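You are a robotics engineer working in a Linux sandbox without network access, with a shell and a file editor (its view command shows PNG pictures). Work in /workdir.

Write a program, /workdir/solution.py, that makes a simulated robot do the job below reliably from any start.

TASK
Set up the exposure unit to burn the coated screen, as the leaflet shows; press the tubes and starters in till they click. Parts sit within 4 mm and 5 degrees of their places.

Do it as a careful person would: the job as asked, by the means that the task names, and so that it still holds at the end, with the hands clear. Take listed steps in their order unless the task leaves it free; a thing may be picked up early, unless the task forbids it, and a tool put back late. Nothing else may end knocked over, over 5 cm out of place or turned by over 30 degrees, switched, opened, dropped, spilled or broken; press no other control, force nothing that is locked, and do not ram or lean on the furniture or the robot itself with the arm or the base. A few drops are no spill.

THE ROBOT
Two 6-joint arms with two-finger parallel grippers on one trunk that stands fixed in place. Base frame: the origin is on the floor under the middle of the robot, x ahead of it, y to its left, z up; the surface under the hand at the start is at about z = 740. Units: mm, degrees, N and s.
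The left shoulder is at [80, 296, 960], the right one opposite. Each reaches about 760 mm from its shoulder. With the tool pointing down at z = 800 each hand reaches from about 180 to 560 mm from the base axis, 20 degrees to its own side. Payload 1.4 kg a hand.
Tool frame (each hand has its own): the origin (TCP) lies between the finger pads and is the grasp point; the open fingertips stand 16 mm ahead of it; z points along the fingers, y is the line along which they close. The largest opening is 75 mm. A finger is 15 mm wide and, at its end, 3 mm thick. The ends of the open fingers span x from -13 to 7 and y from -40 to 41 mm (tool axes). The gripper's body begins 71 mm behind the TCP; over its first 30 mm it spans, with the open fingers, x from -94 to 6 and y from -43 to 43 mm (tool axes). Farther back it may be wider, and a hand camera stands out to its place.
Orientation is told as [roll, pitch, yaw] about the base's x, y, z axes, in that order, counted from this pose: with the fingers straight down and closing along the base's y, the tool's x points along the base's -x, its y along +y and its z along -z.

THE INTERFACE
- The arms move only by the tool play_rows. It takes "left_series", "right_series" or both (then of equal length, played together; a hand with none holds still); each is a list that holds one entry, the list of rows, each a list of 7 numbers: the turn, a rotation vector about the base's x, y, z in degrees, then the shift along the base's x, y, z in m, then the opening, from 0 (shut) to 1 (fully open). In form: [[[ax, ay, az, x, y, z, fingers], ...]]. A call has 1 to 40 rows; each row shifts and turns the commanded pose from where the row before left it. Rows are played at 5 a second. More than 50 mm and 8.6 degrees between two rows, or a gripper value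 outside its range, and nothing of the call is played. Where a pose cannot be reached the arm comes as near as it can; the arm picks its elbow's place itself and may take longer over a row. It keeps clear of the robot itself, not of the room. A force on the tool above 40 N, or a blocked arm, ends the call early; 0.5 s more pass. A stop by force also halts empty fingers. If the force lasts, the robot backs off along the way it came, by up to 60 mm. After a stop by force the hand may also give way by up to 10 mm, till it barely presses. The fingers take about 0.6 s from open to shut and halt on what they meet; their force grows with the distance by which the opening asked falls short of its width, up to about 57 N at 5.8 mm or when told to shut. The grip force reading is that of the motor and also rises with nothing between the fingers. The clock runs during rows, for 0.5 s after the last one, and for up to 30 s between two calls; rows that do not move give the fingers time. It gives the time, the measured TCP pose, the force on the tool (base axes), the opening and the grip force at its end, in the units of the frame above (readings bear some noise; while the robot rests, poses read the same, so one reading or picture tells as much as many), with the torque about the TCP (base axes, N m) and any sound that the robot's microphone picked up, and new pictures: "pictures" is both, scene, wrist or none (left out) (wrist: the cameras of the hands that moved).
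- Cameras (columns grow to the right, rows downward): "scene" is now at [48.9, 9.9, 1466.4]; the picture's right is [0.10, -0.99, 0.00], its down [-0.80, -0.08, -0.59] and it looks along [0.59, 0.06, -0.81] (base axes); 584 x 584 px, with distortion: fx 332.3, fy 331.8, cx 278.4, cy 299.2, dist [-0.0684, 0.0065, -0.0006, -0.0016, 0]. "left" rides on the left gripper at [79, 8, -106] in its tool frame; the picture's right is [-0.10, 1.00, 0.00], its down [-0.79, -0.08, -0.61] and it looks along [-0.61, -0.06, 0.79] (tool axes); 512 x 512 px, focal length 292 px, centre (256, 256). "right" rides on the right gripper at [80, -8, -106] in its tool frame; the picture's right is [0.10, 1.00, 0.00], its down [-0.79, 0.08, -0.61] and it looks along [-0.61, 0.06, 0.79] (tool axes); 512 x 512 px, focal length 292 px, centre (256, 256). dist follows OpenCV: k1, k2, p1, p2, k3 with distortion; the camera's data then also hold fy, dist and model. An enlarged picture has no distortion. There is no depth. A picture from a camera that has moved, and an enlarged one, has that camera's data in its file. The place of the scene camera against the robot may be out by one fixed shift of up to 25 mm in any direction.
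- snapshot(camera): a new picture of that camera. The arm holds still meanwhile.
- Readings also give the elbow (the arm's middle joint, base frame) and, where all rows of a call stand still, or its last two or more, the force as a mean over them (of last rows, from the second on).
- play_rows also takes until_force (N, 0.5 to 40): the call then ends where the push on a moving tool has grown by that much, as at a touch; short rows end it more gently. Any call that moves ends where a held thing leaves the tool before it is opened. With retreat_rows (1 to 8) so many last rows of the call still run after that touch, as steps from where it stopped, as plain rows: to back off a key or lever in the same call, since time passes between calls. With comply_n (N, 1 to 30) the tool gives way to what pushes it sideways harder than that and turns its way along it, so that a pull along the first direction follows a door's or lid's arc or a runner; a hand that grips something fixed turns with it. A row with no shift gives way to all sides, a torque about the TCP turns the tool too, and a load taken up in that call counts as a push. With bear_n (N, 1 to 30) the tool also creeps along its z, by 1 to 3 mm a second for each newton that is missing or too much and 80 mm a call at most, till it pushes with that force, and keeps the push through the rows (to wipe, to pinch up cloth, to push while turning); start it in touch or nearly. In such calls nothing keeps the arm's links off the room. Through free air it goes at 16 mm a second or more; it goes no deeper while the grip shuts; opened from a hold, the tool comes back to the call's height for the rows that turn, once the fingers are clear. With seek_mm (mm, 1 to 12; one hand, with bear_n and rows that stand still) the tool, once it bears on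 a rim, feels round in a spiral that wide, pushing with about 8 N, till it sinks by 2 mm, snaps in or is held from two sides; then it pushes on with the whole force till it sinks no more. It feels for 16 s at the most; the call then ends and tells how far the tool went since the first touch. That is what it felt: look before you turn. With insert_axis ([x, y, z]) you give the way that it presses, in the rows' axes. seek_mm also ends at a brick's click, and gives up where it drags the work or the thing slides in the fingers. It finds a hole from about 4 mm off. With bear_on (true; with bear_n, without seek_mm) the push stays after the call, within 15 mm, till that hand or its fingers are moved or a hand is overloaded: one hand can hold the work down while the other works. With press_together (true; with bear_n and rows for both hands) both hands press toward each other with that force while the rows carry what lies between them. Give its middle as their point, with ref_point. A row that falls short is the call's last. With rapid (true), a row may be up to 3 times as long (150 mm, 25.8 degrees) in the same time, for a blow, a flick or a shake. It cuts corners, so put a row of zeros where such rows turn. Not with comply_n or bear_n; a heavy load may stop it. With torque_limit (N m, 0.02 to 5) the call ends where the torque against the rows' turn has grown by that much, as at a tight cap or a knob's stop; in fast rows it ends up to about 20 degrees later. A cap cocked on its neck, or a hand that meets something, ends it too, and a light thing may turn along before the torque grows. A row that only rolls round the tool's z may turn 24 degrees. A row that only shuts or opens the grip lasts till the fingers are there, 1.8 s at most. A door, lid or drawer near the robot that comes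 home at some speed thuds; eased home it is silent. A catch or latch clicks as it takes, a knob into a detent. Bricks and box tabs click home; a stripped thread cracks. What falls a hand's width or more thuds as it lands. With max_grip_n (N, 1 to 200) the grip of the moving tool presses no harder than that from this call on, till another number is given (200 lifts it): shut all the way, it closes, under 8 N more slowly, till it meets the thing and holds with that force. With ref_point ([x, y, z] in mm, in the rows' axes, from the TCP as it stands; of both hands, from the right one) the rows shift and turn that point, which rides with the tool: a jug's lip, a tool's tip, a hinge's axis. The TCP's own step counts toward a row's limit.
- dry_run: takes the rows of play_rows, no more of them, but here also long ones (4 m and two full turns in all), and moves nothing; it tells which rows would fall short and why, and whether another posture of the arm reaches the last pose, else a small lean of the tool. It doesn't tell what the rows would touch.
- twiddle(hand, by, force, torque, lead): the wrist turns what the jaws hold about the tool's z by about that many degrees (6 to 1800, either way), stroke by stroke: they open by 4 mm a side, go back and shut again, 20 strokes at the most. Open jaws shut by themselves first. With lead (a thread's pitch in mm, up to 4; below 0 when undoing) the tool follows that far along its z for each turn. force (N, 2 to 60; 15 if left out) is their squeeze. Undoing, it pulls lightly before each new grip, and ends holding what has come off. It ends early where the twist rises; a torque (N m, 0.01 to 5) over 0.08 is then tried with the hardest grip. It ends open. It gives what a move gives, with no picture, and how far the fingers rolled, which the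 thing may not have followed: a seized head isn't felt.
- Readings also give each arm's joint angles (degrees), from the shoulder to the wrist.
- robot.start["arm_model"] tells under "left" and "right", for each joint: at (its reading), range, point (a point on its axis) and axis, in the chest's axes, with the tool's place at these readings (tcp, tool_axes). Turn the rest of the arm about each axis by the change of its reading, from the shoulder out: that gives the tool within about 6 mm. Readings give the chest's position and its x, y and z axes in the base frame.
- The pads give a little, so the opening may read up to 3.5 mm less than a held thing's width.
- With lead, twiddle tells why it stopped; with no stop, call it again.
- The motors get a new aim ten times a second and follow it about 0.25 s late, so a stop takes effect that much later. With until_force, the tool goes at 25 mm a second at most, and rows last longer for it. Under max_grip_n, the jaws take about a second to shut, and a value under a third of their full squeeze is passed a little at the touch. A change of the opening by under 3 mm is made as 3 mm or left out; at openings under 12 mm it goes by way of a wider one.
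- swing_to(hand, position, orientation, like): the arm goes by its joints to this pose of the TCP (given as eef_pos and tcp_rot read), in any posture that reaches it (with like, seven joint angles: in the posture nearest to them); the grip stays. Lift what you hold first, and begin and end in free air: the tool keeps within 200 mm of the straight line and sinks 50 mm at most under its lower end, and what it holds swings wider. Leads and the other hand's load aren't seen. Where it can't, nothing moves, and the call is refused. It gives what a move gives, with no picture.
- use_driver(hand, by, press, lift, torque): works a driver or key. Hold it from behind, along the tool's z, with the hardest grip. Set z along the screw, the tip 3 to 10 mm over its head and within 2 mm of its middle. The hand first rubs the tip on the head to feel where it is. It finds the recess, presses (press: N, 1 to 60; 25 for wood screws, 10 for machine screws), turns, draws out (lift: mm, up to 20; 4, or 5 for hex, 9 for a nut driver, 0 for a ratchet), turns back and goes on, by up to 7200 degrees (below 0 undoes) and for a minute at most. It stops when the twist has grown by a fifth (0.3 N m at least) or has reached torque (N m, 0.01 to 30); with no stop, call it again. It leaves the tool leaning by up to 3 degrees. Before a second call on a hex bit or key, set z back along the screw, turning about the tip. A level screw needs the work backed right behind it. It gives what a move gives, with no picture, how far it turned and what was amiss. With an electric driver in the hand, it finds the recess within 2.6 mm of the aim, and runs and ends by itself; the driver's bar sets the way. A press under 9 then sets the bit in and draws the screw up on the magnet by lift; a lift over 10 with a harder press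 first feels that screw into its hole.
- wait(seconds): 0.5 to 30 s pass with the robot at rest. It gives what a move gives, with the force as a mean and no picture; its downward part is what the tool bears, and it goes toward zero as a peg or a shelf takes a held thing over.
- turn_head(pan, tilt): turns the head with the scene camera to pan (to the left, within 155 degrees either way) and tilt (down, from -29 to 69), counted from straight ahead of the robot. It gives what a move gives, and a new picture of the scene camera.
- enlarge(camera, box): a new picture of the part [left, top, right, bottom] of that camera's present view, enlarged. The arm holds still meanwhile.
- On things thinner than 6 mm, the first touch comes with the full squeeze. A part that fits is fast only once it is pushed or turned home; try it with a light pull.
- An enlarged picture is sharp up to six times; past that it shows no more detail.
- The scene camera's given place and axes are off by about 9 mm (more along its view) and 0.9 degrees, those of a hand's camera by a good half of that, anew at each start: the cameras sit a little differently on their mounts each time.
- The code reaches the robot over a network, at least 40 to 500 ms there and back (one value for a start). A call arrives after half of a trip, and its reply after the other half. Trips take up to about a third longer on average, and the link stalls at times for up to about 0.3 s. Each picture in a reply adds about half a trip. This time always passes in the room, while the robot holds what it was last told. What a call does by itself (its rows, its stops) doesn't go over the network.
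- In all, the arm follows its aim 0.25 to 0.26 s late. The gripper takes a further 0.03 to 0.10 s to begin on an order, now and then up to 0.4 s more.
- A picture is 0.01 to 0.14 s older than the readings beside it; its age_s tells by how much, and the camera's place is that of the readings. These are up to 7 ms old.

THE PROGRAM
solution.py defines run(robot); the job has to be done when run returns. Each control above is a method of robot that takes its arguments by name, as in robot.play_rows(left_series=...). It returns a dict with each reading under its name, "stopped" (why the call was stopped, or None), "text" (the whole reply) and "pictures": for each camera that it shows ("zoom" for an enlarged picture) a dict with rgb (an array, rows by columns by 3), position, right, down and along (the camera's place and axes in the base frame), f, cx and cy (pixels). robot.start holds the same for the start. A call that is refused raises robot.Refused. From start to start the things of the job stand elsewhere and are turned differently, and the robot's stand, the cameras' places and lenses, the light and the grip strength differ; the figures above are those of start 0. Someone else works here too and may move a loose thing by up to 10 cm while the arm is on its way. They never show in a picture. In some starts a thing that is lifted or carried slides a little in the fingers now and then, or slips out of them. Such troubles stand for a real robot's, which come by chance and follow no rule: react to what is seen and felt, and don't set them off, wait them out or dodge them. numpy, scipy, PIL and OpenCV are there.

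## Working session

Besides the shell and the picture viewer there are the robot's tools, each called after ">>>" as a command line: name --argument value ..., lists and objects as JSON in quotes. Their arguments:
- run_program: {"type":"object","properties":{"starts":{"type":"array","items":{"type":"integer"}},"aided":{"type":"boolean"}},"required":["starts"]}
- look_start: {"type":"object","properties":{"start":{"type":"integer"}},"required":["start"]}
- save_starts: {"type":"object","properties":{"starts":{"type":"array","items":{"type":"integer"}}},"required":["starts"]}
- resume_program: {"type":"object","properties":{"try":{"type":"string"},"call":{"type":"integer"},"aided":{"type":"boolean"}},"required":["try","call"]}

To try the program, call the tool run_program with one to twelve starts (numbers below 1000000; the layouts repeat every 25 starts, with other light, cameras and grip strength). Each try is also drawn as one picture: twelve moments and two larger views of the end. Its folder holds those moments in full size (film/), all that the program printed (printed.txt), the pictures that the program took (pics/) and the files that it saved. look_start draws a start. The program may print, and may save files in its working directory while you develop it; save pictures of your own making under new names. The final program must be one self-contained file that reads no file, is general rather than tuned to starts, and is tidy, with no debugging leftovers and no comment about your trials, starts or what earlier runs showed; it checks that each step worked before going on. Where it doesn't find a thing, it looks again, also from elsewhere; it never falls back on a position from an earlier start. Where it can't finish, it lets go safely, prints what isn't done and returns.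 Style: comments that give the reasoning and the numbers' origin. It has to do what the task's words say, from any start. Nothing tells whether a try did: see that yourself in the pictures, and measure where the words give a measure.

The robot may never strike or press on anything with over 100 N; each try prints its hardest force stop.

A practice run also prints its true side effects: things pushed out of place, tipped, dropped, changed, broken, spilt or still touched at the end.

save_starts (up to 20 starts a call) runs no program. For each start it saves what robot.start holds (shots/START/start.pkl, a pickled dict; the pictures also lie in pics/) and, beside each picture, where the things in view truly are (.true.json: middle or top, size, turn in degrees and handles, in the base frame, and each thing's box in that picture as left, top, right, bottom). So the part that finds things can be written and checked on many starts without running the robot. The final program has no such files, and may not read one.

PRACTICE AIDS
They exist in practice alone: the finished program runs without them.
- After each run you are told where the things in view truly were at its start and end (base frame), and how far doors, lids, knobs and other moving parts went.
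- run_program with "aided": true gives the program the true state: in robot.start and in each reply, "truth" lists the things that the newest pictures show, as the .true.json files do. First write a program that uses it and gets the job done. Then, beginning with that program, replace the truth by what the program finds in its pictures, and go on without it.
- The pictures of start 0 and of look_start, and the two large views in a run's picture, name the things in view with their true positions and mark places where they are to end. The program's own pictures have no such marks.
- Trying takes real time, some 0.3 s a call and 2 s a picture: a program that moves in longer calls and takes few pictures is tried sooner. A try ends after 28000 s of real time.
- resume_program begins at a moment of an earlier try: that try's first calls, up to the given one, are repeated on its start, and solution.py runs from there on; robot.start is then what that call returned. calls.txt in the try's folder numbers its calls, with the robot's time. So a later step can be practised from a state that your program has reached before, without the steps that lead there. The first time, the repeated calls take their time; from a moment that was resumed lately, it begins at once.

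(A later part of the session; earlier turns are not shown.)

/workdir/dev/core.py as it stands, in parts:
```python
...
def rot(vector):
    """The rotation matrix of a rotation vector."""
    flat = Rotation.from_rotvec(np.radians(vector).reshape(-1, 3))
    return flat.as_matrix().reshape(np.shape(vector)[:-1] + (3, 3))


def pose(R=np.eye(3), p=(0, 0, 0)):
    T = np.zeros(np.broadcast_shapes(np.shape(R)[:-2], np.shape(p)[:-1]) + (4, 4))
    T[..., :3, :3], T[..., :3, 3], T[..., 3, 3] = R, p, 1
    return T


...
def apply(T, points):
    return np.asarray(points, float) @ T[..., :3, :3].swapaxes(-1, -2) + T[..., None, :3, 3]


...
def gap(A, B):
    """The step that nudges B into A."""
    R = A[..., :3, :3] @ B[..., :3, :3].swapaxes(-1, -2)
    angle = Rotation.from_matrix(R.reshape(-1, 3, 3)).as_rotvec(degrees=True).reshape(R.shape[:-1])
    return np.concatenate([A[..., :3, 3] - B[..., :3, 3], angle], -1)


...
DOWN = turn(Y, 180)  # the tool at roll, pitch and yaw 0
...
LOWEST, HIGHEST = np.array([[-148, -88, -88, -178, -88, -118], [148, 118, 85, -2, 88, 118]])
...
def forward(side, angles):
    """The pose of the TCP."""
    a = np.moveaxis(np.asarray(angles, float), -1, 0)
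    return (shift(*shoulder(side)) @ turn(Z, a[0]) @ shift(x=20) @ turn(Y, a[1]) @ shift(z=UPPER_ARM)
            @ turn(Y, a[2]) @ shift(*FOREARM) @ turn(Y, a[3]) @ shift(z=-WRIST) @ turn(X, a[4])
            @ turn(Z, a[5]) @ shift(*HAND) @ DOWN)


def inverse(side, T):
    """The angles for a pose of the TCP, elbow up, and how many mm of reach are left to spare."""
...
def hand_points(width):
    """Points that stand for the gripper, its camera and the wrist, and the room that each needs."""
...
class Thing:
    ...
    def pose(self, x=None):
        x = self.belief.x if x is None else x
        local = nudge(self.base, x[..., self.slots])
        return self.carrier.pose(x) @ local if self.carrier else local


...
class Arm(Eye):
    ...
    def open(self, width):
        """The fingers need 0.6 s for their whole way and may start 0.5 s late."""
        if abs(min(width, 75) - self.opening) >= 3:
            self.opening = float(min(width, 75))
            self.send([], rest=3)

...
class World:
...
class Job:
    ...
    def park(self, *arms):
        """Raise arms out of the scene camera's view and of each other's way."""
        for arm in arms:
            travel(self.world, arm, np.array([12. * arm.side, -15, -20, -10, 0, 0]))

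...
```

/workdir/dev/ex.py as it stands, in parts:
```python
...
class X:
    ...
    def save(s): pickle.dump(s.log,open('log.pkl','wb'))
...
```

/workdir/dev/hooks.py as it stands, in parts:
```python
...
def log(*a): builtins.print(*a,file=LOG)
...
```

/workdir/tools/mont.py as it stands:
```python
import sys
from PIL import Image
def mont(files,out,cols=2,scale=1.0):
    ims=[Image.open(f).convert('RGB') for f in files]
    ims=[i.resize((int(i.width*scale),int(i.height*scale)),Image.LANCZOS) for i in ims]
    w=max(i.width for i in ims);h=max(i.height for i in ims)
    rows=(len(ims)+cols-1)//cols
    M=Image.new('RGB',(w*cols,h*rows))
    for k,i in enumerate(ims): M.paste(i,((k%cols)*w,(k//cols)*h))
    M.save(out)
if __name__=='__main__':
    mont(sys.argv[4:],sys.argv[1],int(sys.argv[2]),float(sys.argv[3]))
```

```bash
cd /workdir/runs/009_start0 && head -90 log.txt | cut -c1-210
```

```text
  fingers left 0.89 [ -0.56  -3.05 -10.8    0.13  -0.04  -0.01]
  fingers right 0.92 [-3.89 -1.8   2.43  0.09 -0.09  0.16]
    l t3 n 10 at [ 310.5  353.7 1202.2] lag [ 0.6 -0.3  1.4 -0.  -0.1 -0.2] F [-1. -2. -4.] w 75.0  
    r t6 n 12 at [ 312.7 -353.6 1203. ] lag [-1.6  0.2  0.6  0.  -0.1 -0. ] F [-1. -1. -5.] w 75.0  
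  look1 scene lamp board False sc [0.44] n 204 innov [ 6.9 -0.   0.1 -0.1  0.1  0.6] moved [0. 0. 0. 0. 0. 0.]
    l t30 n 18 at [441.5  78.4 918.2] lag [-1.  -0.6 -1.9 -0.  -0.3  0.2] F [0. 0. 1.] w 75.0  
  look2 left case True sc [0.78] n 1655 innov [ 1.5 23.  -4.3  1.9  2.   1.8] moved [ 2.3 11.3  0.   0.   0.   0.2]
    l t35 n 17 at [446.5  39.4 916.1] lag [-0.8 -0.1 -3.1  0.6  0.4 -0.4] F [-1.  0. -0.] w 75.0  
  look3 left case True sc [0.74] n 1670 innov [ 0.1 -0.3  2.  -0.1 -0.4 -0.3] moved [ 0.3  0.1  0.  -0.   0.  -0.1]
  fingers left 0.41 [ -0.44  -3.23 -10.76   0.05  -0.09  -0.01]
    l t42 n 20 at [ 312.1  353.1 1201.2] lag [-1.8  0.2 -0.6 -0.6  0.2  0.1] F [ 2. -1.  2.] w 75.0  
    r t47 n 20 at [419.5  29.4 902.2] lag [ 0.4 -1.1 -1.6 -0.3  0.1  0.1] F [-0. -1.  1.] w 75.0  
  look4 right case True sc [0.84] n 1567 innov [ 1.8 25.8 12.6  3.3 -2.   1.8] moved [2.1 3.5 0.  0.  0.  0.2]
    r t54 n 16 at [491.7   1.8 898.4] lag [ 0.6 -0.5 -0.1  0.3  0.8 -0.6] F [-3. -0.  0.] w 75.0  
  look5 right case True sc [0.77] n 1538 innov [ 0.1  1.2 -1.   0.1  0.3  0.2] moved [ 0.5  0.4 -0.   0.   0.   0.1]
  fingers right 0.91 [-3.96 -1.85  2.58  0.09 -0.11  0.22]
    r t60 n 24 at [ 313.1 -351.8 1202.4] lag [-1.3 -2.1  1.1 -0.3  0.1 -0.3] F [ 1.  0. -2.] w 75.0  
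left [ 0.21 -0.33 -0.18 -1.95 -1.   -1.16] [ 1.1   1.71 -1.47]
right [-0.18 -0.1   0.43  3.33 -1.49 -0.62] [-1.69 -3.13 -0.52]
LEG left True 4.159002
    r t61 n 2 at [ 310.7 -352.4 1203. ] lag [-0.9 -3.1  1.8 -0.5 -0.2 -0.1] F [-0.  0.  0.] w 75.0  
    l t63 n 0 at [ 311.1  352.8 1201.8] lag [-0.8  0.5 -1.2 -0.2 -0.   0.1] F [-0.  1.  0.] w 30.4  {'rest': 3}
    l t68 n 26 at [ 327.3 -182.1  813.3] lag [ 1.   0.8 -3.8  0.4  0.1 -0.4] F [ 4. -7. -0.] w 30.4  
  look6 left tube True sc [0.81] n 254 innov [-6.6 -4.6 11.9 -0.6 -1.1  0.3] moved [-4.5 -3.2 11.1 -0.4 -0.7  0.3]
    l t70 n 1 at [ 323.9 -190.   796.8] lag [ 0.4 -1.  -2.8 -0.  -0.2 -0.1] F [ 4. -4.  0.] w 30.4  
miss [-0.6 -1.7  1.  -0.4 -0.3  0.2]
  look7 left tube True sc [0.78] n 282 innov [-0.3 -0.8  0.2  0.1 -1.2  0.1] moved [-0.2 -0.4  0.  -0.  -0.8 -0. ]
    l t71 n 1 at [ 323.9 -198.1  788.3] lag [-0.5  1.2 -5.7  0.5  0.   0.2] F [ 1. -1.  0.] w 30.4  
miss [-0.8  2.3 -3.1  0.5  0.3  0.3]
  look8 left tube True sc [0.78] n 288 innov [-0.1 -0.3  0.1 -0.1 -0.8  0.1] moved [ 0.  -0.1  0.  -0.  -0.5  0. ]
    l t72 n 1 at [ 323.8 -196.7  784.9] lag [-1.5  1.9 -5.2  0.4 -0.2  0.2] F [-0.  0. -1.] w 30.4  
miss [-1.1  0.8  0.5 -0.  -0.2 -0. ]
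  look9 left tube True sc [0.77] n 291 innov [ 0.   0.1 -0.2  0.  -0.6  0. ] moved [-0.   0.  -0.   0.  -0.4  0. ]
    l t73 n 1 at [ 322.4 -198.5  771.8] lag [-0.8  1.4 -3.4  0.3  0.1  0.1] F [ 6. -8. -2.] w 30.4  
miss [ 0.8 -0.4  1.8 -0.2  0.3 -0.1]
    l t74 n 1 at [ 322.7 -198.2  772. ] lag [-0.3  0.7 -1.8  0.1  0.   0. ] F [-2.  2. -1.] w 30.4  
miss [ 0.5 -0.7  1.6 -0.1 -0.1 -0.1]
    l t76 n 0 at [ 324.  -198.2  772.7] lag [-1.6  0.7 -2.5  0.1  0.3 -0.1] F [ 0. -1.  1.] w 14.5  {'rest': 6, 'max_grip_n': 30}
    l t77 n 1 at [ 323.1 -195.8  814.7] lag [ 0.6 -1.8  6.2 -0.5 -0.1 -0. ] F [ 0.  1. -1.] w 14.5  
  look10 left tube True sc [0.73] n 250 innov [-0.2 -0.2  0.2 -0.1 -0.4  0.2] moved [-0.2 -0.2  0.2 -0.1 -0.2  0.2]
    l t84 n 18 at [483.8 125.4 834.6] lag [-0.2  1.7 -2.1  0.  -0.1  0.1] F [-0.  1.  1.] w 14.5  
  look11 left tube False sc [0.46] n 240 innov [-1.4  0.4 -0.5  0.3 -0.2  0.1] moved [0. 0. 0. 0. 0. 0.]
  look12 left case True sc [0.65] n 1245 innov [ 3.4  2.4 -1.9  0.2  0.1  0.5] moved [ 1.   0.4 -0.   0.   0.  -0. ]
    l t86 n 1 at [485.8 131.5 805.3] lag [ 0.2  1.2 -2.8  0.4 -0.1 -0. ] F [0. 0. 0.] w 14.5  
  look13 left case True sc [0.64] n 1301 innov [ 0.4  0.2 -0.6 -0.   0.1  0.1] moved [ 0.1  0.  -0.  -0.   0.  -0. ]
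miss [ 0.5 -0.6 -1.1  0.4  0.  -0.1]
    l t87 n 1 at [486.  130.6 793.8] lag [ 0.6  1.6 -1.5  0.4 -0.3 -0. ] F [-6.  3.  1.] w 14.5  
  look14 left case True sc [0.67] n 1412 innov [-0.8 -1.1 -0.3  0.   0.1 -0.2] moved [-0.  -0.1 -0.  -0.   0.  -0. ]
miss [-0.2 -0.7  1.1 -0.  -0.1 -0.1]
    l t88 n 1 at [486.  130.1 794.1] lag [ 0.4  1.4 -0.7  0.4 -0.2 -0.1] F [-2.  1.  0.] w 14.5  
  look15 left case True sc [0.67] n 1406 innov [-0.1 -0.5  0.3 -0.  -0.  -0.1] moved [ 0.  -0.1  0.  -0.   0.  -0. ]
miss [-0.2 -0.4  1.  -0.1  0.  -0.1]
    l t90 n 1 at [486.  129.9 794.6] lag [ 0.2  1.2 -0.2  0.3 -0.2 -0.2] F [ 0.  1. -1.] w 14.5  
  look16 left case True sc [0.67] n 1410 innov [-0.2 -0.5  0.3 -0.  -0.  -0.1] moved [ 0. -0.  0. -0.  0. -0.]
miss [-0.2 -0.4  0.6 -0.1  0.  -0.2]
  look17 left tube False sc [0.46] n 244 innov [-1.6  1.  -1.   0.2 -0.1  0. ] moved [0. 0. 0. 0. 0. 0.]
    l t91 n 1 at [486.1 130.4 790.6] lag [-0.1  0.2 -0.6  0.3  0.1  0. ] F [ 5. -2. -1.] w 14.5  
h 16 miss [ -0.3  -1.  -16.5  -0.    0.3   0.2]
t: 91.1
left_eef_pos: [486.1, 130.4, 790.6]
left_tcp_rot: [2.0, -29.0, 19.9]
left_force: [5.0, -1.8, -0.8]
left_ft_torque: [0.01, 0.05, 0.05]
left_width: 14.5
left_grasp_force: 31.0
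left_joint angles: [26.0, 40.9, 0.0, 94.6, 24.8, 111.9, 42.6]
left_elbow: [233.0, 214.9, 1159.9]
right_eef_pos: [310.6, -352.7, 1203.4]
right_tcp_rot: [0.0, -44.8, -12.2]
right_force: [0.4, 1.0, 0.0]
right_ft_torque: [0.03, 0.02, 0.01]
right_width: 75.0
right_grasp_force: 0.1
right_joint angles: [-11.7, -15.0, 0.0, 69.9, 80.2, 90.3, 0.4]
right_elbow: [13.2, -290.2, 1215.1]
left joints allow a turn about the tool's z of: [170.0, -70.0]
chest position: [-0.2, 0.0, 960.0]
chest axes: [[1.0, 0.0, 0.0], [0.0, 1.0, 0.0], [0.0, 0.0, 1.0]]
head pan, tilt: [5.9, 58.0]
    l t92 n 1 at [486.4 129.8 788.7] lag [-0.4  0.8 -2.7  0.2  0.3 -0. ] F [-6.  3.  1.] w 14.5  
h 12 miss [ -0.6  -0.4 -14.6  -0.1   0.5   0.2]
    l t93 n 1 at [486.6 130.1 786.9] lag [-0.6  0.5 -3.9  0.2  0.1  0. ] F [-0.  0.  1.] w 14.5  
h 9 miss [ -0.8  -0.7 -12.8  -0.1   0.3   0.3]
    l t94 n 1 at [486.5 129.9 782.7] lag [-0.4  0.7 -2.7  0.1 -0.  -0. ] F [ 0. -0.  0.] w 14.5  
h 6 miss [-0.7 -0.5 -8.5 -0.2  0.2  0.2]
    l t95 n 1 at [486.4 129.8 780.7] lag [-0.3  0.8 -3.7  0.1 -0.   0.1] F [-3.  2.  2.] w 14.5  
h 3 miss [-0.6 -0.4 -6.5 -0.2  0.2  0.3]
    l t95 n 1 at [487.5 129.7 777.9] lag [-1.4  0.9 -3.9  0.3  0.1 -0. ] F [-0. -0.  2.] w 14.5  
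h 0 miss [-1.7 -0.3 -3.8 -0.1  0.4  0.2]
    l t96 n 1 at [488.4 129.5 775.4] lag [-2.3  1.1 -4.4  0.3  0.3 -0.1] F [-0. -0.  1.] w 14.5  
```

```bash
cd /workdir/runs/009_start0 && tail -n +90 log.txt | grep -v "^left\|^right\|^chest\|^head\|^t:" | cut -c1-200; python ../../tools/mont.py ../../v/a.png 3 0.9 ov/0{06,09,10,11,16,19}.jpg
```

```text
    l t96 n 1 at [488.4 129.5 775.4] lag [-2.3  1.1 -4.4  0.3  0.3 -0.1] F [-0. -0.  1.] w 14.5  
h -3 miss [-2.6 -0.1 -1.3 -0.   0.5  0.2]
    l t97 n 1 at [488.3 128.8 773.7] lag [-2.2  1.8 -5.8  0.3  0.3 -0.1] F [-0. -0.  2.] w 14.5  
h -6 miss [-2.5  0.6  0.4 -0.   0.5  0.2]
    l t98 n 1 at [488.8 129.9 773.4] lag [-2.7  0.7 -8.5  0.3  0.3 -0.2] F [-1.  1.  4.] w 14.5  
h -9 miss [-3.  -0.5  0.7 -0.   0.5  0.1]
    l t99 n 1 at [488.2 128.7 773.5] lag [ -2.1   1.9 -11.6   0.4   0.3   0.1] F [-2.  1.  5.] w 14.5  
h -12 miss [-2.4  0.7  0.6  0.1  0.5  0.3]
  look18 left case True sc [0.61] n 1444 innov [-0.1 -0.8 -0.3 -0.   0.   0. ] moved [ 0.1 -0.1 -0.  -0.   0.  -0. ]
  look19 left tube True sc [0.57] n 164 innov [-1.2  0.5 -0.5  0.1 -0.1  0.1] moved [-0.4  0.3 -0.3  0.1 -0.1  0. ]
rel [-2.06  0.52 -0.57  0.19  0.58 -0.29]
    l t101 n 0 at [487.4 129.3 771.2] lag [-1.3  1.3 -9.3  0.2  0.   0. ] F [-1.  0.  2.] w 24.4  {'rest': 3}
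    l t102 n 1 at [473.5 127.4 816.3] lag [ 1.8 -0.9  3.5 -0.  -0.6 -0.1] F [ 3. -0. -2.] w 24.4  
  look20 left case True sc [0.68] n 1324 innov [ 0.2  0.1  0.  -0.1  0.  -0. ] moved [ 0.  0.  0. -0.  0. -0.]
  look21 left tube True sc [0.6] n 227 innov [-0.5 -0.9  2.2  0.2  0.1  0.2] moved [-0.1 -0.8  1.8  0.1 -0.   0.2]
rel [-1.08  0.37 -1.13 -0.2   0.43 -0.04]
LEG right True 4.021707
    l t107 n 19 at [ 315.1  353.2 1206.5] lag [-2.2 -0.7  0.7 -0.1 -0.2 -0.3] F [ 2. -2.  3.] w 24.4  
    r t108 n 0 at [ 309.8 -353.9 1203.5] lag [ 0.  -1.6  1.3 -0.3 -0.1 -0.1] F [-0.  0.  0.] w 30.1  {'rest': 3}
    r t113 n 19 at [ 378.8 -226.2  821.9] lag [-2.3  1.5  0.  -0.1  0.1  0.3] F [0. 0. 0.] w 30.1  
  look22 right tube True sc [0.82] n 265 innov [-5.5  2.9  1.2  0.2 -0.3  0.6] moved [-4.4  1.9  1.   0.1 -0.3  0.5]
    r t114 n 1 at [ 371.4 -211.3  797.9] lag [-2.   0.7 -0.5  0.3  0.5  0.2] F [0. 0. 3.] w 30.1  
miss [ 0.3 -0.8 -0.4  0.4  0.5 -0.1]
  look23 right tube True sc [0.85] n 276 innov [-0.   0.7 -0.4  0.1 -0.5 -0. ] moved [-0.1  0.3 -0.1  0.1 -0.3  0. ]
    r t115 n 1 at [ 369.5 -209.2  784. ] lag [ 0.1  1.7  0.1  0.3 -0.   0. ] F [-2. -0.  1.] w 30.1  
miss [ 2.2  1.   0.4  0.  -0.5 -0.1]
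  look24 right tube True sc [0.81] n 282 innov [ 0.3  0.4 -0.1  0.1 -0.6 -0. ] moved [ 0.   0.2  0.3  0.1 -0.4 -0. ]
    r t116 n 1 at [ 372.5 -207.7  783.7] lag [-0.7  1.6  1.1  0.2 -0.  -0.2] F [ 1. -1. -0.] w 30.1  
miss [-0.7 -0.2  1.  -0.2 -0.  -0.3]
  look25 right tube True sc [0.76] n 283 innov [-0.   0.1 -0.1  0.   0.  -0. ] moved [-0.  0. -0.  0.  0. -0.]
    r t117 n 1 at [ 373.5 -203.1  774.5] lag [-2.2  0.2 -0.4  0.1  0.2 -0. ] F [0. 0. 1.] w 30.1  
miss [-1.6 -1.4 -1.3 -0.1  0.3  0.2]
    r t118 n 1 at [ 371.2 -203.9  772.2] lag [-1.5 -0.5  0.5 -0.   0.3  0. ] F [-2.  0.  1.] w 30.1  
miss [ 0.7 -0.7  0.9 -0.1  0.1  0.1]
    r t120 n 0 at [ 371.5 -204.1  771.8] lag [-1.8 -0.3  0.9 -0.1  0.5  0.1] F [-1.  0.  1.] w 14.5  {'rest': 6, 'max_grip_n': 30}
    r t122 n 1 at [ 368.9 -205.3  818.3] lag [ 0.8  0.6  4.2  0.1 -0.6 -0. ] F [ 1. -0. -2.] w 14.5  
  look26 right tube True sc [0.68] n 228 innov [-0.3  0.2  0.1  0.1 -0.1 -0.2] moved [-0.2  0.2  0.1  0.1 -0.1 -0.2]
    r t129 n 30 at [492.1  95.4 839.8] lag [ 0.5  2.6  0.4  0.3 -0.3 -0.2] F [-2. -2. -0.] w 14.5  
  look27 right tube False sc [0.38] n 230 innov [-0.1  0.   0.1  0.2  0.1  0. ] moved [0. 0. 0. 0. 0. 0.]
  look28 right case True sc [0.64] n 1613 innov [ 0.5  1.6  0.9  0.3 -0.1 -0. ] moved [ 0.3  0.3 -0.   0.   0.   0.1]
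    r t130 n 1 at [493.4  98.8 820.5] lag [-0.6  2.2 -3.   0.1  0.1 -0. ] F [1. 0. 2.] w 14.5  
  look29 right case True sc [0.6] n 1744 innov [-0.2  0.5  0.1  0.1  0.   0. ] moved [ 0.1  0.1 -0.   0.   0.   0. ]
miss [-1.3 -0.1 -3.2 -0.1  0.4  0.2]
    r t131 n 1 at [492.5  98.7 806.9] lag [-0.9  2.2 -1.7  0.2  0.1  0.2] F [3. 3. 1.] w 14.5  
  look30 right case True sc [0.6] n 1741 innov [-0.2  0.6 -0.1  0.1  0.   0. ] moved [ 0.1  0.  -0.   0.   0.   0. ]
miss [-0.5  0.4  1.1  0.1  0.   0.2]
    r t132 n 1 at [491.7 100.2 806.4] lag [-0.6  1.1 -0.   0.   0.  -0. ] F [-4. -4. -0.] w 14.5  
  look31 right case True sc [0.58] n 1711 innov [-0.1  0.1  0.1  0.   0.   0.1] moved [ 0.  0. -0.  0.  0.  0.]
miss [ 0.2 -1.   1.7 -0.1 -0.1 -0.2]
    r t134 n 1 at [491.2  99.3 805.3] lag [ 0.1  1.   2.8  0.1 -0.2 -0.2] F [ 2.  2. -1.] w 14.5  
  look32 right case True sc [0.61] n 1706 innov [ 0.1 -0.1  0.  -0.   0.  -0. ] moved [-0. -0.  0. -0. -0. -0.]
miss [ 0.8 -0.2  2.8  0.  -0.2 -0.1]
  look33 right tube False sc [0.44] n 231 innov [-0.1 -0.3 -0.2  0.2  0.2 -0.1] moved [0. 0. 0. 0. 0. 0.]
    r t135 n 1 at [492.5  98.9 805. ] lag [-0.3  1.2  0.9  0.1 -0.2 -0.1] F [-5. -5.  0.] w 14.5  
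h 16 miss [ -0.5   0.2 -17.9   0.   -0.    0. ]
    r t136 n 1 at [491.6  99.1 801.4] lag [ 0.6  1.   0.5 -0.  -0.1 -0.2] F [3. 3. 2.] w 14.5  
h 12 miss [  0.4  -0.  -14.3  -0.1   0.1  -0. ]
    r t137 n 1 at [491.9  99.7 800. ] lag [ 0.3  0.4 -1.1 -0.2  0.  -0.1] F [1. 1. 0.] w 14.5  
h 9 miss [  0.1  -0.7 -12.8  -0.2   0.2   0. ]
    r t138 n 1 at [492.1 100.5 799.5] lag [ 0.1 -0.4 -3.6 -0.2  0.1 -0.2] F [ 0. -0.  0.] w 14.5  
h 6 miss [ -0.1  -1.5 -12.3  -0.3   0.3   0. ]
    r t138 n 1 at [492.9  99.1 795.5] lag [-0.7  1.  -2.6 -0.2 -0.1 -0.2] F [-4. -4.  1.] w 14.5  
h 3 miss [-0.8 -0.1 -8.4 -0.2  0.1  0. ]
    r t139 n 1 at [492.4 100.6 794.2] lag [-0.1 -0.5 -4.4 -0.2  0.1 -0.2] F [-1.  1.  1.] w 14.5  
h 0 miss [-0.4 -1.6 -7.  -0.3  0.3 -0. ]
    r t140 n 1 at [491.7 100.  790. ] lag [ 0.6  0.1 -3.2 -0.2  0.  -0.3] F [-2. -3.  0.] w 14.5  
h -3 miss [ 0.4 -1.  -2.9 -0.3  0.2 -0.1]
    r t141 n 1 at [492.2  99.4 788. ] lag [ 0.1  0.7 -4.2 -0.3 -0.  -0.1] F [-1. -1.  1.] w 14.5  
h -6 miss [-0.1 -0.4 -0.9 -0.3  0.2  0.1]
    r t142 n 1 at [492.5  99.6 785.9] lag [-0.2  0.5 -5.1 -0.2  0.1 -0. ] F [0. 0. 0.] w 14.5  
h -9 miss [-0.4 -0.6  1.2 -0.2  0.3  0.1]
    r t142 n 1 at [492.6  99.9 785.6] lag [-0.3  0.2 -7.8 -0.2  0.1 -0.1] F [4. 4. 4.] w 14.5  
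h -12 miss [-0.5 -0.9  1.5 -0.3  0.3  0.1]
  look34 right case True sc [0.69] n 1545 innov [ 0.2  0.3 -0.7 -0.  -0.  -0.1] moved [ 0.  0. -0.  0. -0.  0.]
  look35 right tube True sc [0.57] n 152 innov [-0.1 -0.  -0.1  0.1  0.1 -0. ] moved [-0. -0. -0.  0.  0. -0.]
rel [-0.57 -0.56 -0.97 -0.24  0.37 -0.06]
    r t144 n 0 at [491.4  98.7 781.7] lag [ 0.9  1.4 -3.9 -0.2  0.1 -0. ] F [1. 1. 0.] w 24.4  {'rest': 3}
    r t146 n 1 at [479.   94.3 830. ] lag [-0.3  0.8  2.6 -0.  -0.1 -0.3] F [ 9.  8. -0.] w 24.4  
  look36 right case True sc [0.65] n 1551 innov [ 0.1  0.3  1.3  0.1 -0.1 -0. ] moved [ 0. -0.  0.  0.  0.  0.]
  look37 right tube True sc [0.69] n 210 innov [ 0.5  0.7  3.7 -0.3  0.3  0.2] moved [ 0.8  0.8  3.3 -0.2  0.3  0.2]
rel [-0.   -0.35 -1.54 -0.04  0.03  0.05]
LEG right True 3.6110005
    l t147 n 2 at [ 310.2  353.1 1205.7] lag [-1.2 -0.4 -1.4 -0.2  0.1 -0.2] F [1. 0. 2.] w 24.4  
    r t149 n 0 at [478.4  93.2 828.2] lag [ 0.3  1.9  4.4  0.2 -0.2 -0.2] F [ 2.  2. -1.] w 29.5  {'rest': 3}
    r t156 n 35 at [ 293.4 -298.7  825.1] lag [ 0.8  0.1 -0.7  0.   0.1 -0. ] F [-0. -0.  2.] w 29.5  
  look38 right tube True sc [0.89] n 275 innov [-3.1 -2.4 -0.6  0.2  0.3  0.4] moved [-2.4 -2.2 -0.7  0.3  0.2  0.3]
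    r t158 n 1 at [ 297.4 -304.4  796.9] lag [-0.6  0.9 -1.9  0.2  0.4  0.2] F [-0.  1.  2.] w 29.5  
miss [-1.3  0.8 -1.1  0.2  0.3  0.2]
  look39 right tube True sc [0.88] n 270 innov [-0.3  0.2 -0.4 -0.8  0.1  0. ] moved [-0.1  0.1 -0.3 -0.5  0.1  0. ]
    r t158 n 1 at [ 296.4 -303.7  792.2] lag [  1.2   1.3 -11.5   0.1   0.6   0.3] F [-3. -0.  2.] w 29.5  
miss [ 1.7  0.4 -9.6 -0.1  0.2  0.1]
  look40 right tube True sc [0.87] n 270 innov [ 0.3  0.7  0.1 -0.3  0.   0.1] moved [ 0.1  0.3  0.2 -0.2  0.   0. ]
    r t160 n 1 at [ 296.2 -304.1  792.2] lag [  3.4   2.9 -21.1  -0.3   0.8   0.7] F [-0.  1.  1.] w 29.5  
miss [ 2.1  1.4 -9.5 -0.4  0.2  0.4]
  look41 right tube True sc [0.88] n 270 innov [ 0.1 -0.2 -0.1 -0.6  0.1  0. ] moved [-0.  -0.  -0.  -0.3  0.   0. ]
    r t161 n 1 at [ 296.2 -304.1  792.2] lag [  7.8   4.2 -42.7  -1.    0.9   1. ] F [0. 0. 1.] w 29.5  
miss [  4.2   1.  -21.3  -0.7   0.1   0.4]
    r t162 n 1 at [ 296.2 -304.1  792.1] lag [ 12.2   5.5 -64.1  -1.7   1.    1.4] F [-0. -0.  1.] w 29.5  
miss [  4.2   1.  -21.2  -0.7   0.1   0.4]
    r t164 n 0 at [ 296.2 -304.1  791.6] lag [ 12.2   5.5 -63.6  -1.9   1.2   1. ] F [ 1. -0.  0.] w 0.0  {'rest': 6, 'max_grip_n': 30}
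    r t165 n 1 at [ 294.1 -304.7  838.9] lag [ 13.7   6.1 -61.1  -1.7   0.4   1.2] F [-4.  2. -1.] w 0.0  
  look42 right tube False sc [0.28] n 170 innov [-0.1 -1.8  0.   0.1  0.3 -0.2] moved [0. 0. 0. 0. 0. 0.]
    r t174 n 38 at [483.1  45.5 861.7] lag [ 13.2   4.6 -64.8  -2.1  -0.3   1.1] F [-2. -2. -1.] w 0.0  
  look43 right tube False sc [0.03] n 169 innov [ 0.1  0.7  0.3 -0.5  1.3 -1.4] moved [0. 0. 0. 0. 0. 0.]
  look44 right case True sc [0.71] n 1321 innov [-0.   0.3 -0.9  0.   0.1  0.2] moved [ 0.  0. -0.  0.  0.  0.]
    r t175 n 1 at [483.9  44.2 833.8] lag [ 12.4   4.7 -61.3  -2.3  -0.6   1.3] F [-1.  1.  1.] w 0.0  
  look45 right case True sc [0.71] n 1248 innov [ 1.2 -1.3  0.1  0.1  0.1 -0. ] moved [ 0.  -0.1 -0.  -0.  -0.   0. ]
miss [ 0.2 -1.   3.6 -0.2 -0.3  0.1]
    r t176 n 1 at [483.   43.3 827.2] lag [ 13.5   4.7 -60.1  -2.   -0.6   1.4] F [ 2.  0. -0.] w 0.0  
  look46 right case True sc [0.72] n 1241 innov [-0.6  0.8  0.   0.   0.   0.1] moved [-0.  0.  0.  0.  0. -0.]
miss [0.7 0.6 1.2 0.3 0.  0.2]
    r t178 n 1 at [483.1  43.1 827.5] lag [ 14.1   5.4 -59.2  -1.8  -0.7   1.4] F [ 1.  1. -1.] w 0.0  
  look47 right case True sc [0.73] n 1255 innov [-0.   0.1  0.1  0.1  0.1  0. ] moved [ 0.  0. -0.  0.  0.  0.]
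miss [ 0.6  0.7  0.9  0.3 -0.  -0.1]
    r t179 n 1 at [486.1  43.7 830.6] lag [ 11.8   5.5 -61.3  -1.9  -0.2   1.4] F [ 9.  6. -0.] w 0.0  
  look48 right case True sc [0.72] n 1254 innov [ 0.1 -0.2  0.4  0.   0.  -0. ] moved [-0. -0.  0. -0.  0. -0.]
miss [-2.3 -0.  -1.8 -0.2  0.4  0. ]
  look49 right tube False sc [0.04] n 172 innov [ 0.9 -2.  -0.  -0.1  0.4 -0.7] moved [0. 0. 0. 0. 0. 0.]
    r t180 n 1 at [484.5  42.5 824. ] lag [ 11.1   6.8 -61.7  -1.9  -0.    1.4] F [ 2.  3. -1.] w 0.0  
h 16 miss [ -0.7   1.2 -16.3   0.    0.2  -0.1]
    r t181 n 1 at [484.4  44.7 823.4] lag [ 11.2   4.6 -65.1  -2.2   0.1   1.2] F [1. 1. 0.] w 0.0  
h 12 miss [ -0.6  -0.9 -15.6  -0.2   0.3  -0.2]
    r t182 n 1 at [483.7  42.7 819.3] lag [ 11.9   6.7 -64.   -2.   -0.1   1.3] F [-7. -5.  0.] w 0.0  
h 9 miss [  0.1   1.1 -11.6  -0.1   0.1  -0.1]
    r t183 n 1 at [484.3  44.8 820.1] lag [ 11.3   4.6 -67.8  -2.2   0.2   1.2] F [-0. -0.  0.] w 0.0  
h 6 miss [ -0.6  -1.  -12.3  -0.3   0.4  -0.2]
    r t184 n 1 at [484.7  43.2 816.9] lag [ 10.9   6.2 -67.5  -2.3   0.2   1.2] F [2. 2. 0.] w 0.0  
h 3 miss [-0.9  0.6 -9.1 -0.4  0.4 -0.2]
    r t184 n 1 at [483.9  45.8 814.1] lag [ 11.7   3.7 -67.7  -2.4   0.3   1.1] F [1. 0. 1.] w 0.0  
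h 0 miss [-0.2 -1.9 -6.2 -0.4  0.6 -0.3]
    r t185 n 1 at [484.5  43.7 810.5] lag [ 11.1   5.8 -67.1  -2.3   0.2   1.2] F [-4. -2.  1.] w 0.0  
h -3 miss [-0.7  0.2 -2.7 -0.4  0.5 -0.2]
    r t186 n 1 at [484.8  43.5 806.7] lag [ 10.8   6.  -66.3  -2.3   0.2   1.3] F [-8. -6.  1.] w 0.0  
h -6 miss [-1.   0.4  1.2 -0.4  0.5 -0.1]
    r t187 n 1 at [484.2  43.7 804.6] lag [ 11.4   5.8 -67.2  -2.4   0.3   1.2] F [-4. -3.  1.] w 0.0  
h -9 miss [-0.4  0.2  3.3 -0.4  0.5 -0.2]
    r t188 n 1 at [485.   44.1 802.7] lag [ 10.6   5.5 -68.3  -2.4   0.3   1.2] F [1. 2. 1.] w 0.0  
h -12 miss [-1.2 -0.2  5.2 -0.4  0.5 -0.2]
  look50 right case True sc [0.77] n 1264 innov [-0.  -0.5 -0.9  0.   0.1 -0. ] moved [-0. -0.  0. -0. -0. -0.]
  look51 right tube False sc [0.28] n 95 innov [-1.3 -0.2 -1.   1.4 -3.7 -1.2] moved [0. 0. 0. 0. 0. 0.]
rel [-1.71 -0.41 -4.03 -0.23  0.73  0.2 ]
    r t190 n 0 at [484.6  43.7 802. ] lag [ 11.    5.9 -67.6  -2.4   0.2   1.3] F [ 0. -0.  2.] w 24.0  {'rest': 3}
    r t191 n 1 at [476.2  37.6 850.4] lag [ 11.6   7.4 -60.6  -1.9  -0.3   1.3] F [7. 7. 0.] w 24.0  
  look52 right case True sc [0.73] n 1440 innov [ 0.7 -0.2  1.1  0.2  0.   0. ] moved [ 0. -0.  0.  0.  0.  0.]
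  look53 right tube False sc [0.18] n 218 innov [-0.1  0.2  0.6  0.9 -2.1 -0.2] moved [0. 0. 0. 0. 0. 0.]
rel [-1.14 -0.1  -4.77 -0.23  0.63  0.1 ]
    l t193 n 2 at [ 310.3  353.4 1204.4] lag [-0.4 -0.4 -2.1 -0.   0.1 -0.1] F [ 0.  0. -1.] w 24.4  
    r t198 n 24 at [ 311.4 -350.6 1207. ] lag [ 11.4   4.6 -63.9  -2.1   1.5   0.1] F [1. 1. 2.] w 24.0  
```

View /workdir/v/a.png

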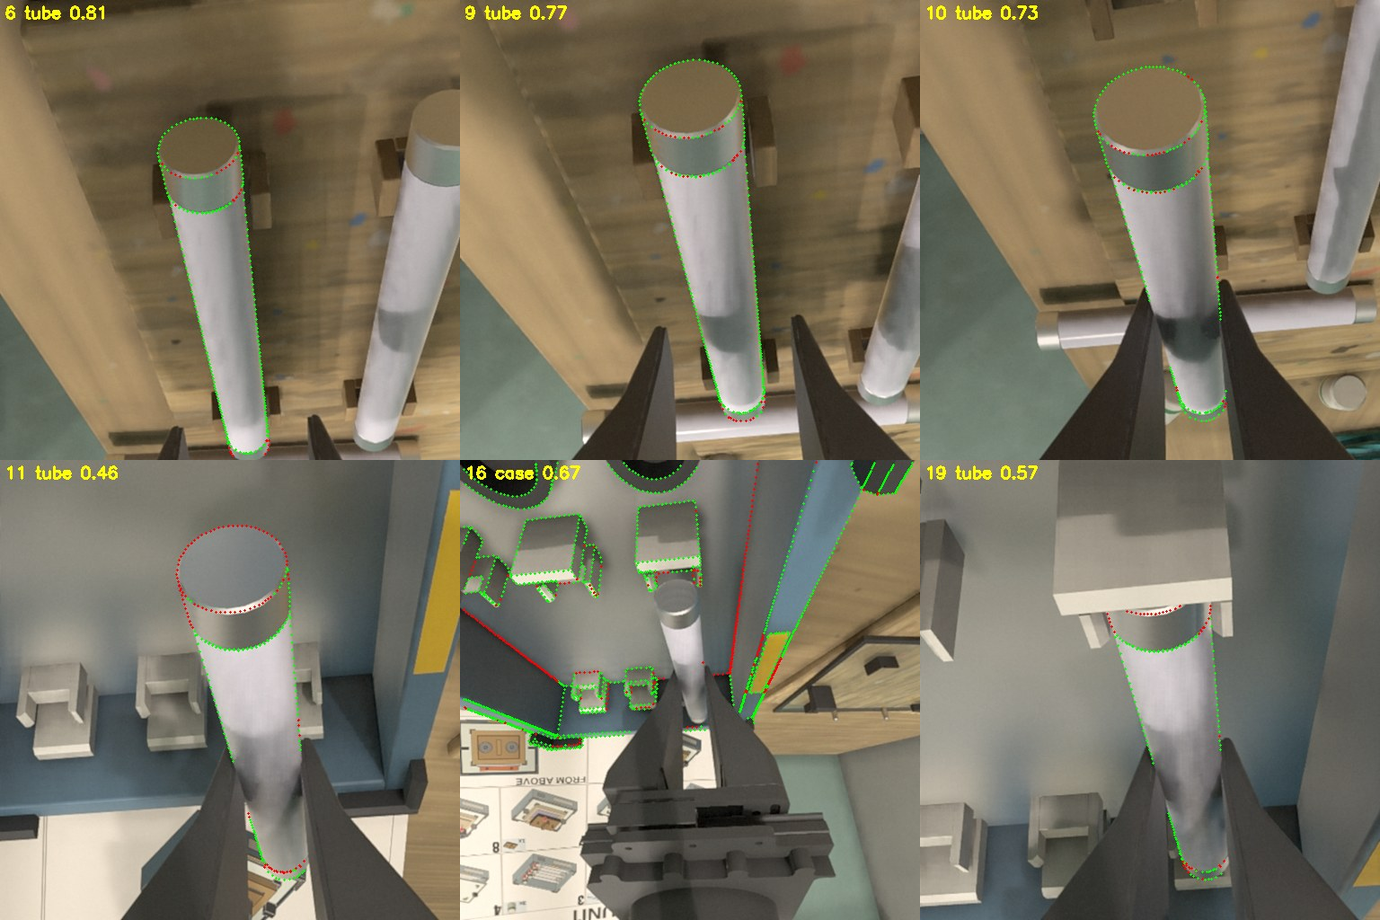

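```bash
cd /workdir/runs/009_start0 && grep -n "" calls.txt | sed -n '124,140p' | cut -c1-260; grep -n "" calls.txt | sed -n '66,76p' | cut -c1-200; cat pics/*_zoom.json | tail -5 | cut -c1-300
```

```text
124:124 145.7 s snapshot
125:125 146.1 s enlarge
126:126 147.2 s play_rows
127:127 148.7 s play_rows
128:128 156.3 s play_rows
129:129 156.3 s enlarge
130:130 157.5 s play_rows
131:131 157.6 s enlarge
132:132 158.5 s play_rows
133:133 158.6 s enlarge
134:134 159.6 s play_rows
135:135 159.7 s enlarge
136:136 160.7 s play_rows
137:137 161.5 s play_rows
138:138 164.1 s play_rows
139:139 165.4 s play_rows
140:140 165.4 s enlarge
66:66 90.1 s enlarge
67:67 91.1 s play_rows
68:68 92.1 s play_rows
69:69 92.9 s play_rows
70:70 93.7 s play_rows
71:71 94.6 s play_rows
72:72 95.4 s play_rows
73:73 96.2 s play_rows
74:74 97.0 s play_rows
75:75 97.8 s play_rows
76:76 98.8 s play_rows
{"position": [239.0, 239.2, 1082.8], "right": [0.0963, 0.9953, 0.0065], "down": [0.7964, -0.0808, 0.5993], "along": [0.5971, -0.0525, -0.8005], "f": 501.5, "cx": 249.4, "cy": 217.7, "age_s": 0.032}{"position": [206.5, -432.8, 1077.9], "right": [-0.0985, 0.9951, -0.0156], "down": [0.7897, 0.0876, 0.6
```

```bash
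cd /workdir && cat > solution.py <<'E'
import sys
sys.path.insert(0,'/workdir/dev')
from hooks import *
def run(robot):
    w=World(robot);arm=w.arms[1]
    log(robot.start['text']);log(arm.angles)
    r=robot.dry_run(right_series=[[[0,0,0,0,0,-.02,.4]]]);log(r['text'])
    r=robot.snapshot(camera='scene');Image.fromarray(r['pictures']['scene']['rgb']).save('s.png')
    r=robot.play_rows(right_series=[[[0,0,0,0,0,-.003,.4]]]);log(r['text'])
E
```

```text
(no output)
```

>>> resume_program --try "009_start0" --call 132

```text
start 0: the program crashed; ended at 159 s after 0 calls; force stops 0; side effects: none; picture: runs/010_start0/film.png
truly, at the start (base frame, mm): exposure case middle [482.0, 80.0, 772.0], turned -161.0 degrees; glass plate middle [542.0, 378.0, 764.0], turned -81.0 degrees; film positive middle [558.0, -153.0, 755.0], turned -71.0 degrees; coated screen middle [361.0, 467.0, 759.0], turned -94.0 degrees; pressure pad middle [647.0, -349.0, 771.0], turned -160.0 degrees; steel weight middle [377.0, 355.0, 767.0], turned 18.0 degrees; steel weight middle [309.0, 309.0, 767.0], turned -22.0 degrees; lamp tube middle [324.0, -205.0, 761.0], turned -89.0 degrees; lamp starter middle [303.0, -395.0, 759.0], turned -23.0 degrees; lamp tube middle [372.0, -204.0, 761.0], turned -89.0 degrees; lamp starter middle [403.0, -432.0, 755.0], turned -117.0 degrees; lamp tube middle [328.0, -304.0, 757.0], turned 176.0 degrees; lamp starter middle [488.0, -304.0, 759.0], turned -102.0 degrees; lamp board middle [465.0, -268.0, 750.0], turned -89.0 degrees; glass board middle [457.0, 415.0, 744.0], turned -94.0 degrees; folded teal t-shirt middle [505.0, -679.0, 792.0], turned -90.0 degrees
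truly, at the end (base frame, mm): exposure case middle [482.0, 80.0, 772.0], turned -161.0 degrees; glass plate middle [542.0, 378.0, 764.0], turned -81.0 degrees; film positive middle [557.0, -153.0, 755.0], turned -71.0 degrees; coated screen middle [361.0, 467.0, 759.0], turned -94.0 degrees; pressure pad middle [646.0, -349.0, 771.0], turned -160.0 degrees; steel weight middle [377.0, 355.0, 767.0], turned 18.0 degrees; steel weight middle [309.0, 309.0, 767.0], turned -22.0 degrees; lamp tube middle [489.0, 129.0, 768.0], turned 19.0 degrees; lamp starter middle [302.0, -395.0, 759.0], turned -25.0 degrees; lamp tube middle [503.0, 87.0, 768.0], turned -161.0 degrees; lamp starter middle [402.0, -432.0, 755.0], turned -117.0 degrees; lamp tube middle [327.0, -304.0, 757.0], turned 176.0 degrees; lamp starter middle [488.0, -304.0, 759.0], turned -102.0 degrees; lamp board middle [464.0, -268.0, 750.0], turned -89.0 degrees; folded teal t-shirt middle [512.0, -673.0, 771.0], turned -89.0 degrees; folded teal t-shirt middle [504.0, -681.0, 750.0], turned -91.0 degrees
Traceback (most recent call last):
  File "solution.py", line 5, in run
    w=World(robot);arm=w.arms[1]
  File "/workdir/dev/core.py", line 969, in __init__
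    self.head = Head(robot, self.belief)
                ~~~~^^^^^^^^^^^^^^^^^^^^
  File "/workdir/dev/core.py", line 806, in __init__
    super().__init__(robot, belief, 'scene')
    ~~~~~~~~~~~~~~~~^^^^^^^^^^^^^^^^^^^^^^^^
  File "/workdir/dev/core.py", line 780, in __init__
    self.lens = robot.start['pictures'][name]
                ~~~~~~~~~~~~~~~~~~~~~~~^^^^^^
KeyError: 'scene'
```

>>> resume_program --try "009_start0" --call 132

```text
start 0: the program ran to its end; ended at 160 s after 2 calls; force stops 0; side effects: none; picture: runs/011_start0/film.png
truly, at the start (base frame, mm): exposure case middle [482.0, 80.0, 772.0], turned -161.0 degrees; glass plate middle [542.0, 378.0, 764.0], turned -81.0 degrees; film positive middle [558.0, -153.0, 755.0], turned -71.0 degrees; coated screen middle [361.0, 467.0, 759.0], turned -94.0 degrees; pressure pad middle [647.0, -349.0, 771.0], turned -160.0 degrees; steel weight middle [377.0, 355.0, 767.0], turned 18.0 degrees; steel weight middle [309.0, 309.0, 767.0], turned -22.0 degrees; lamp tube middle [324.0, -205.0, 761.0], turned -89.0 degrees; lamp starter middle [303.0, -395.0, 759.0], turned -23.0 degrees; lamp tube middle [372.0, -204.0, 761.0], turned -89.0 degrees; lamp starter middle [403.0, -432.0, 755.0], turned -117.0 degrees; lamp tube middle [328.0, -304.0, 757.0], turned 176.0 degrees; lamp starter middle [488.0, -304.0, 759.0], turned -102.0 degrees; lamp board middle [465.0, -268.0, 750.0], turned -89.0 degrees; glass board middle [457.0, 415.0, 744.0], turned -94.0 degrees; folded teal t-shirt middle [505.0, -679.0, 792.0], turned -90.0 degrees
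truly, at the end (base frame, mm): exposure case middle [482.0, 80.0, 772.0], turned -161.0 degrees; glass plate middle [542.0, 378.0, 764.0], turned -81.0 degrees; film positive middle [557.0, -153.0, 755.0], turned -71.0 degrees; coated screen middle [361.0, 467.0, 759.0], turned -94.0 degrees; pressure pad middle [646.0, -349.0, 771.0], turned -160.0 degrees; steel weight middle [377.0, 355.0, 767.0], turned 18.0 degrees; steel weight middle [309.0, 309.0, 767.0], turned -22.0 degrees; lamp tube middle [489.0, 129.0, 768.0], turned 19.0 degrees; lamp starter middle [302.0, -395.0, 759.0], turned -25.0 degrees; lamp tube middle [503.0, 87.0, 768.0], turned -161.0 degrees; lamp starter middle [402.0, -432.0, 755.0], turned -117.0 degrees; lamp tube middle [327.0, -304.0, 757.0], turned 176.0 degrees; lamp starter middle [488.0, -304.0, 759.0], turned -102.0 degrees; lamp board middle [464.0, -268.0, 750.0], turned -89.0 degrees; folded teal t-shirt middle [512.0, -673.0, 771.0], turned -89.0 degrees; folded teal t-shirt middle [504.0, -681.0, 750.0], turned -91.0 degrees
```

```bash
cd /workdir && cat runs/011_start0/log.txt; ls runs/011_start0/pics
```

```text
t: 158.5
right_eef_pos: [296.5, -303.6, 792.2]
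right_tcp_rot: [0.8, -23.3, -3.3]
right_force: [-3.2, -1.5, 2.8]
right_ft_torque: [-0.01, 0.12, 0.05]
right_width: 29.5
right_grasp_force: 0.0
right_joint angles: [-1.2, 0.0, 0.0, 153.9, 2.8, 90.0, 1.9]
right_elbow: [80.1, -299.9, 1224.1]
right hand out of reach, approached as far as the arm can: row 1 (row 1: the arm would meet the robot's body; short by 11.0 mm and 0.0 degrees)
right joints allow a turn about the tool's z of: [120.0, -130.0]
right hand would fall short: row 1 (row 1: the arm would meet the robot's body; short by 20.0 mm and 0.0 degrees; no clear posture reaches the last pose from here; it does with the tool turned by [-9.0, 11.0, -4.0] degrees about the base axes)
t: 159.6
right_eef_pos: [296.3, -304.0, 792.2]
right_tcp_rot: [0.9, -23.3, -3.5]
right_force: [0.3, -0.5, 0.6]
right_ft_torque: [-0.04, 0.06, 0.0]
right_width: 29.5
right_grasp_force: 0.0
right_joint angles: [-1.4, 0.0, 0.0, 153.9, 2.8, 89.9, 1.9]
right_elbow: [80.1, -299.9, 1224.1]
right hand out of reach, approached as far as the arm can: row 1 (row 1: the arm would meet the robot's body; short by 3.0 mm and 0.0 degrees)
right joints allow a turn about the tool's z of: [120.0, -130.0]
['stopped', 'text', 't', 'right_eef_pos', 'right_tcp_rot', 'right_force', 'right_ft_torque', 'right_width', 'right_grasp_force', 'right_joint angles', 'right_elbow', 'right hand out of reach, approached as far as the arm can', "right joints allow a turn about the tool's z of", 'chest position', 'chest axes', 'head pan, tilt', 'pictures']
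157_right.json
157_right.png
157_scene.json
157_scene.png
```

View /workdir/runs/011_start0/film.png

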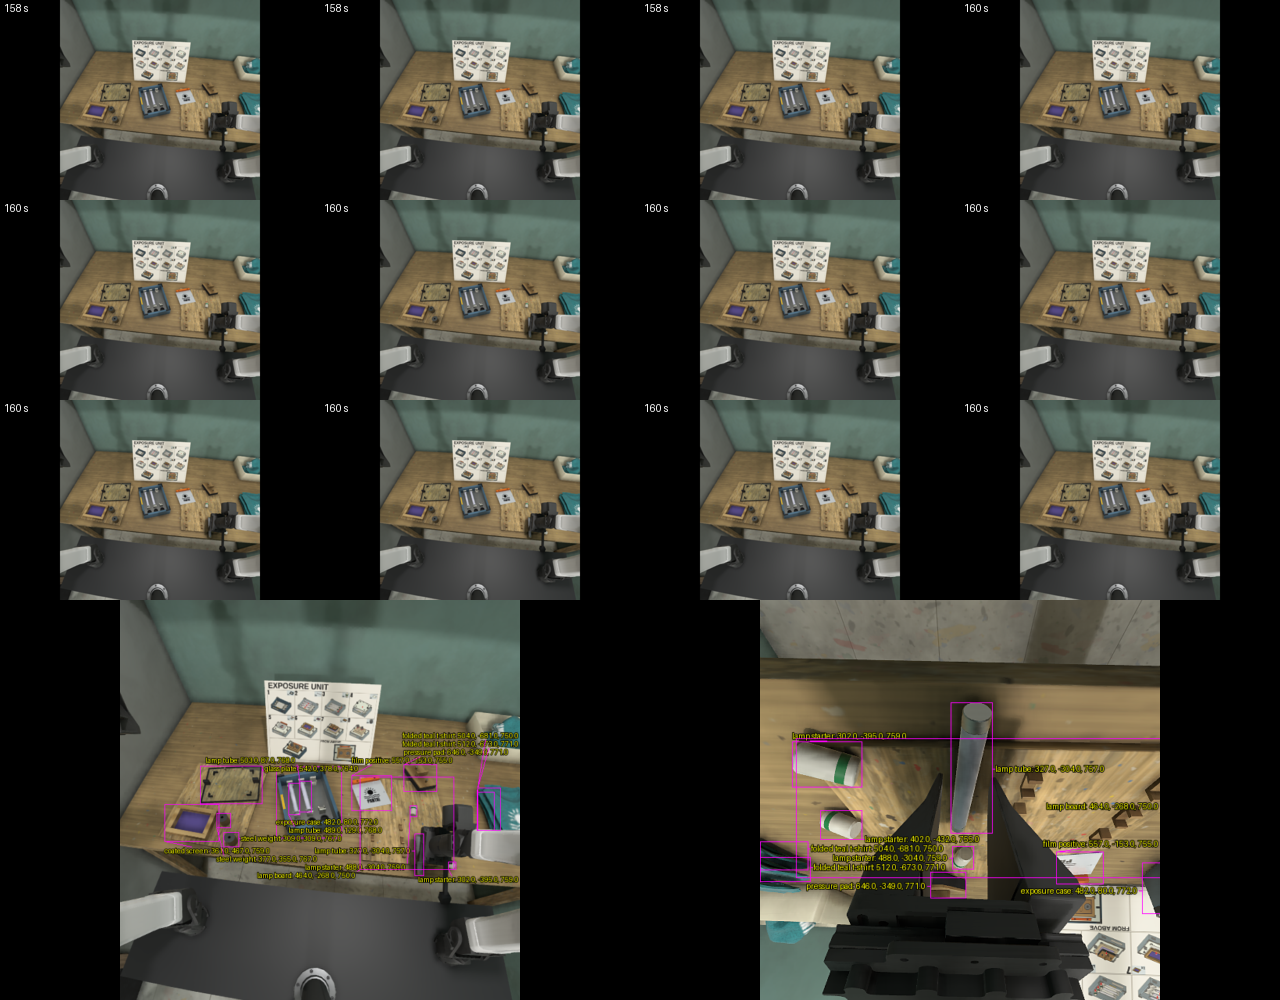

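```bash
cd /workdir && cat > solution.py <<'E'
import sys,re
sys.path.insert(0,'/workdir/dev')
from hooks import *
def run(robot):
    j=Job(robot);w=j.world;j.park(*w.arms);rng=np.random.default_rng(0);D=[]
    for arm in w.arms:
      n=0
      while n<450:
        T=pose(rot(Z*rng.uniform(-180,180))@rot(np.r_[rng.normal(size=2)*25,0])@DOWN[:3,:3],(rng.uniform(230,400),arm.side*rng.uniform(-250,560),rng.uniform(750,900)))
        a,sp=inverse(arm.side,T)
        if sp<5 or (a<LOWEST+2).any() or (a>HIGHEST-2).any() or apply(T,hand_points(30)[0])[:,0].min()>215: continue
        n+=1
        path=forward(arm.side,np.r_[np.linspace(arm.angles,np.r_[a[0],-15,-20,a[3],a[4],a[5]],3)[1:],[a]])
        st=gap(path,np.r_[[arm.command],path[:-1]])
        r=robot.dry_run(**{arm.name+'_series':[np.c_[st[:,3:],st[:,:3]/1000,np.full(len(st),.4)].tolist()]})
        D.append((arm.side,T,a,r['text']))
    pickle.dump(D,open('dry.pkl','wb'))
E
```

```text
(no output)
```

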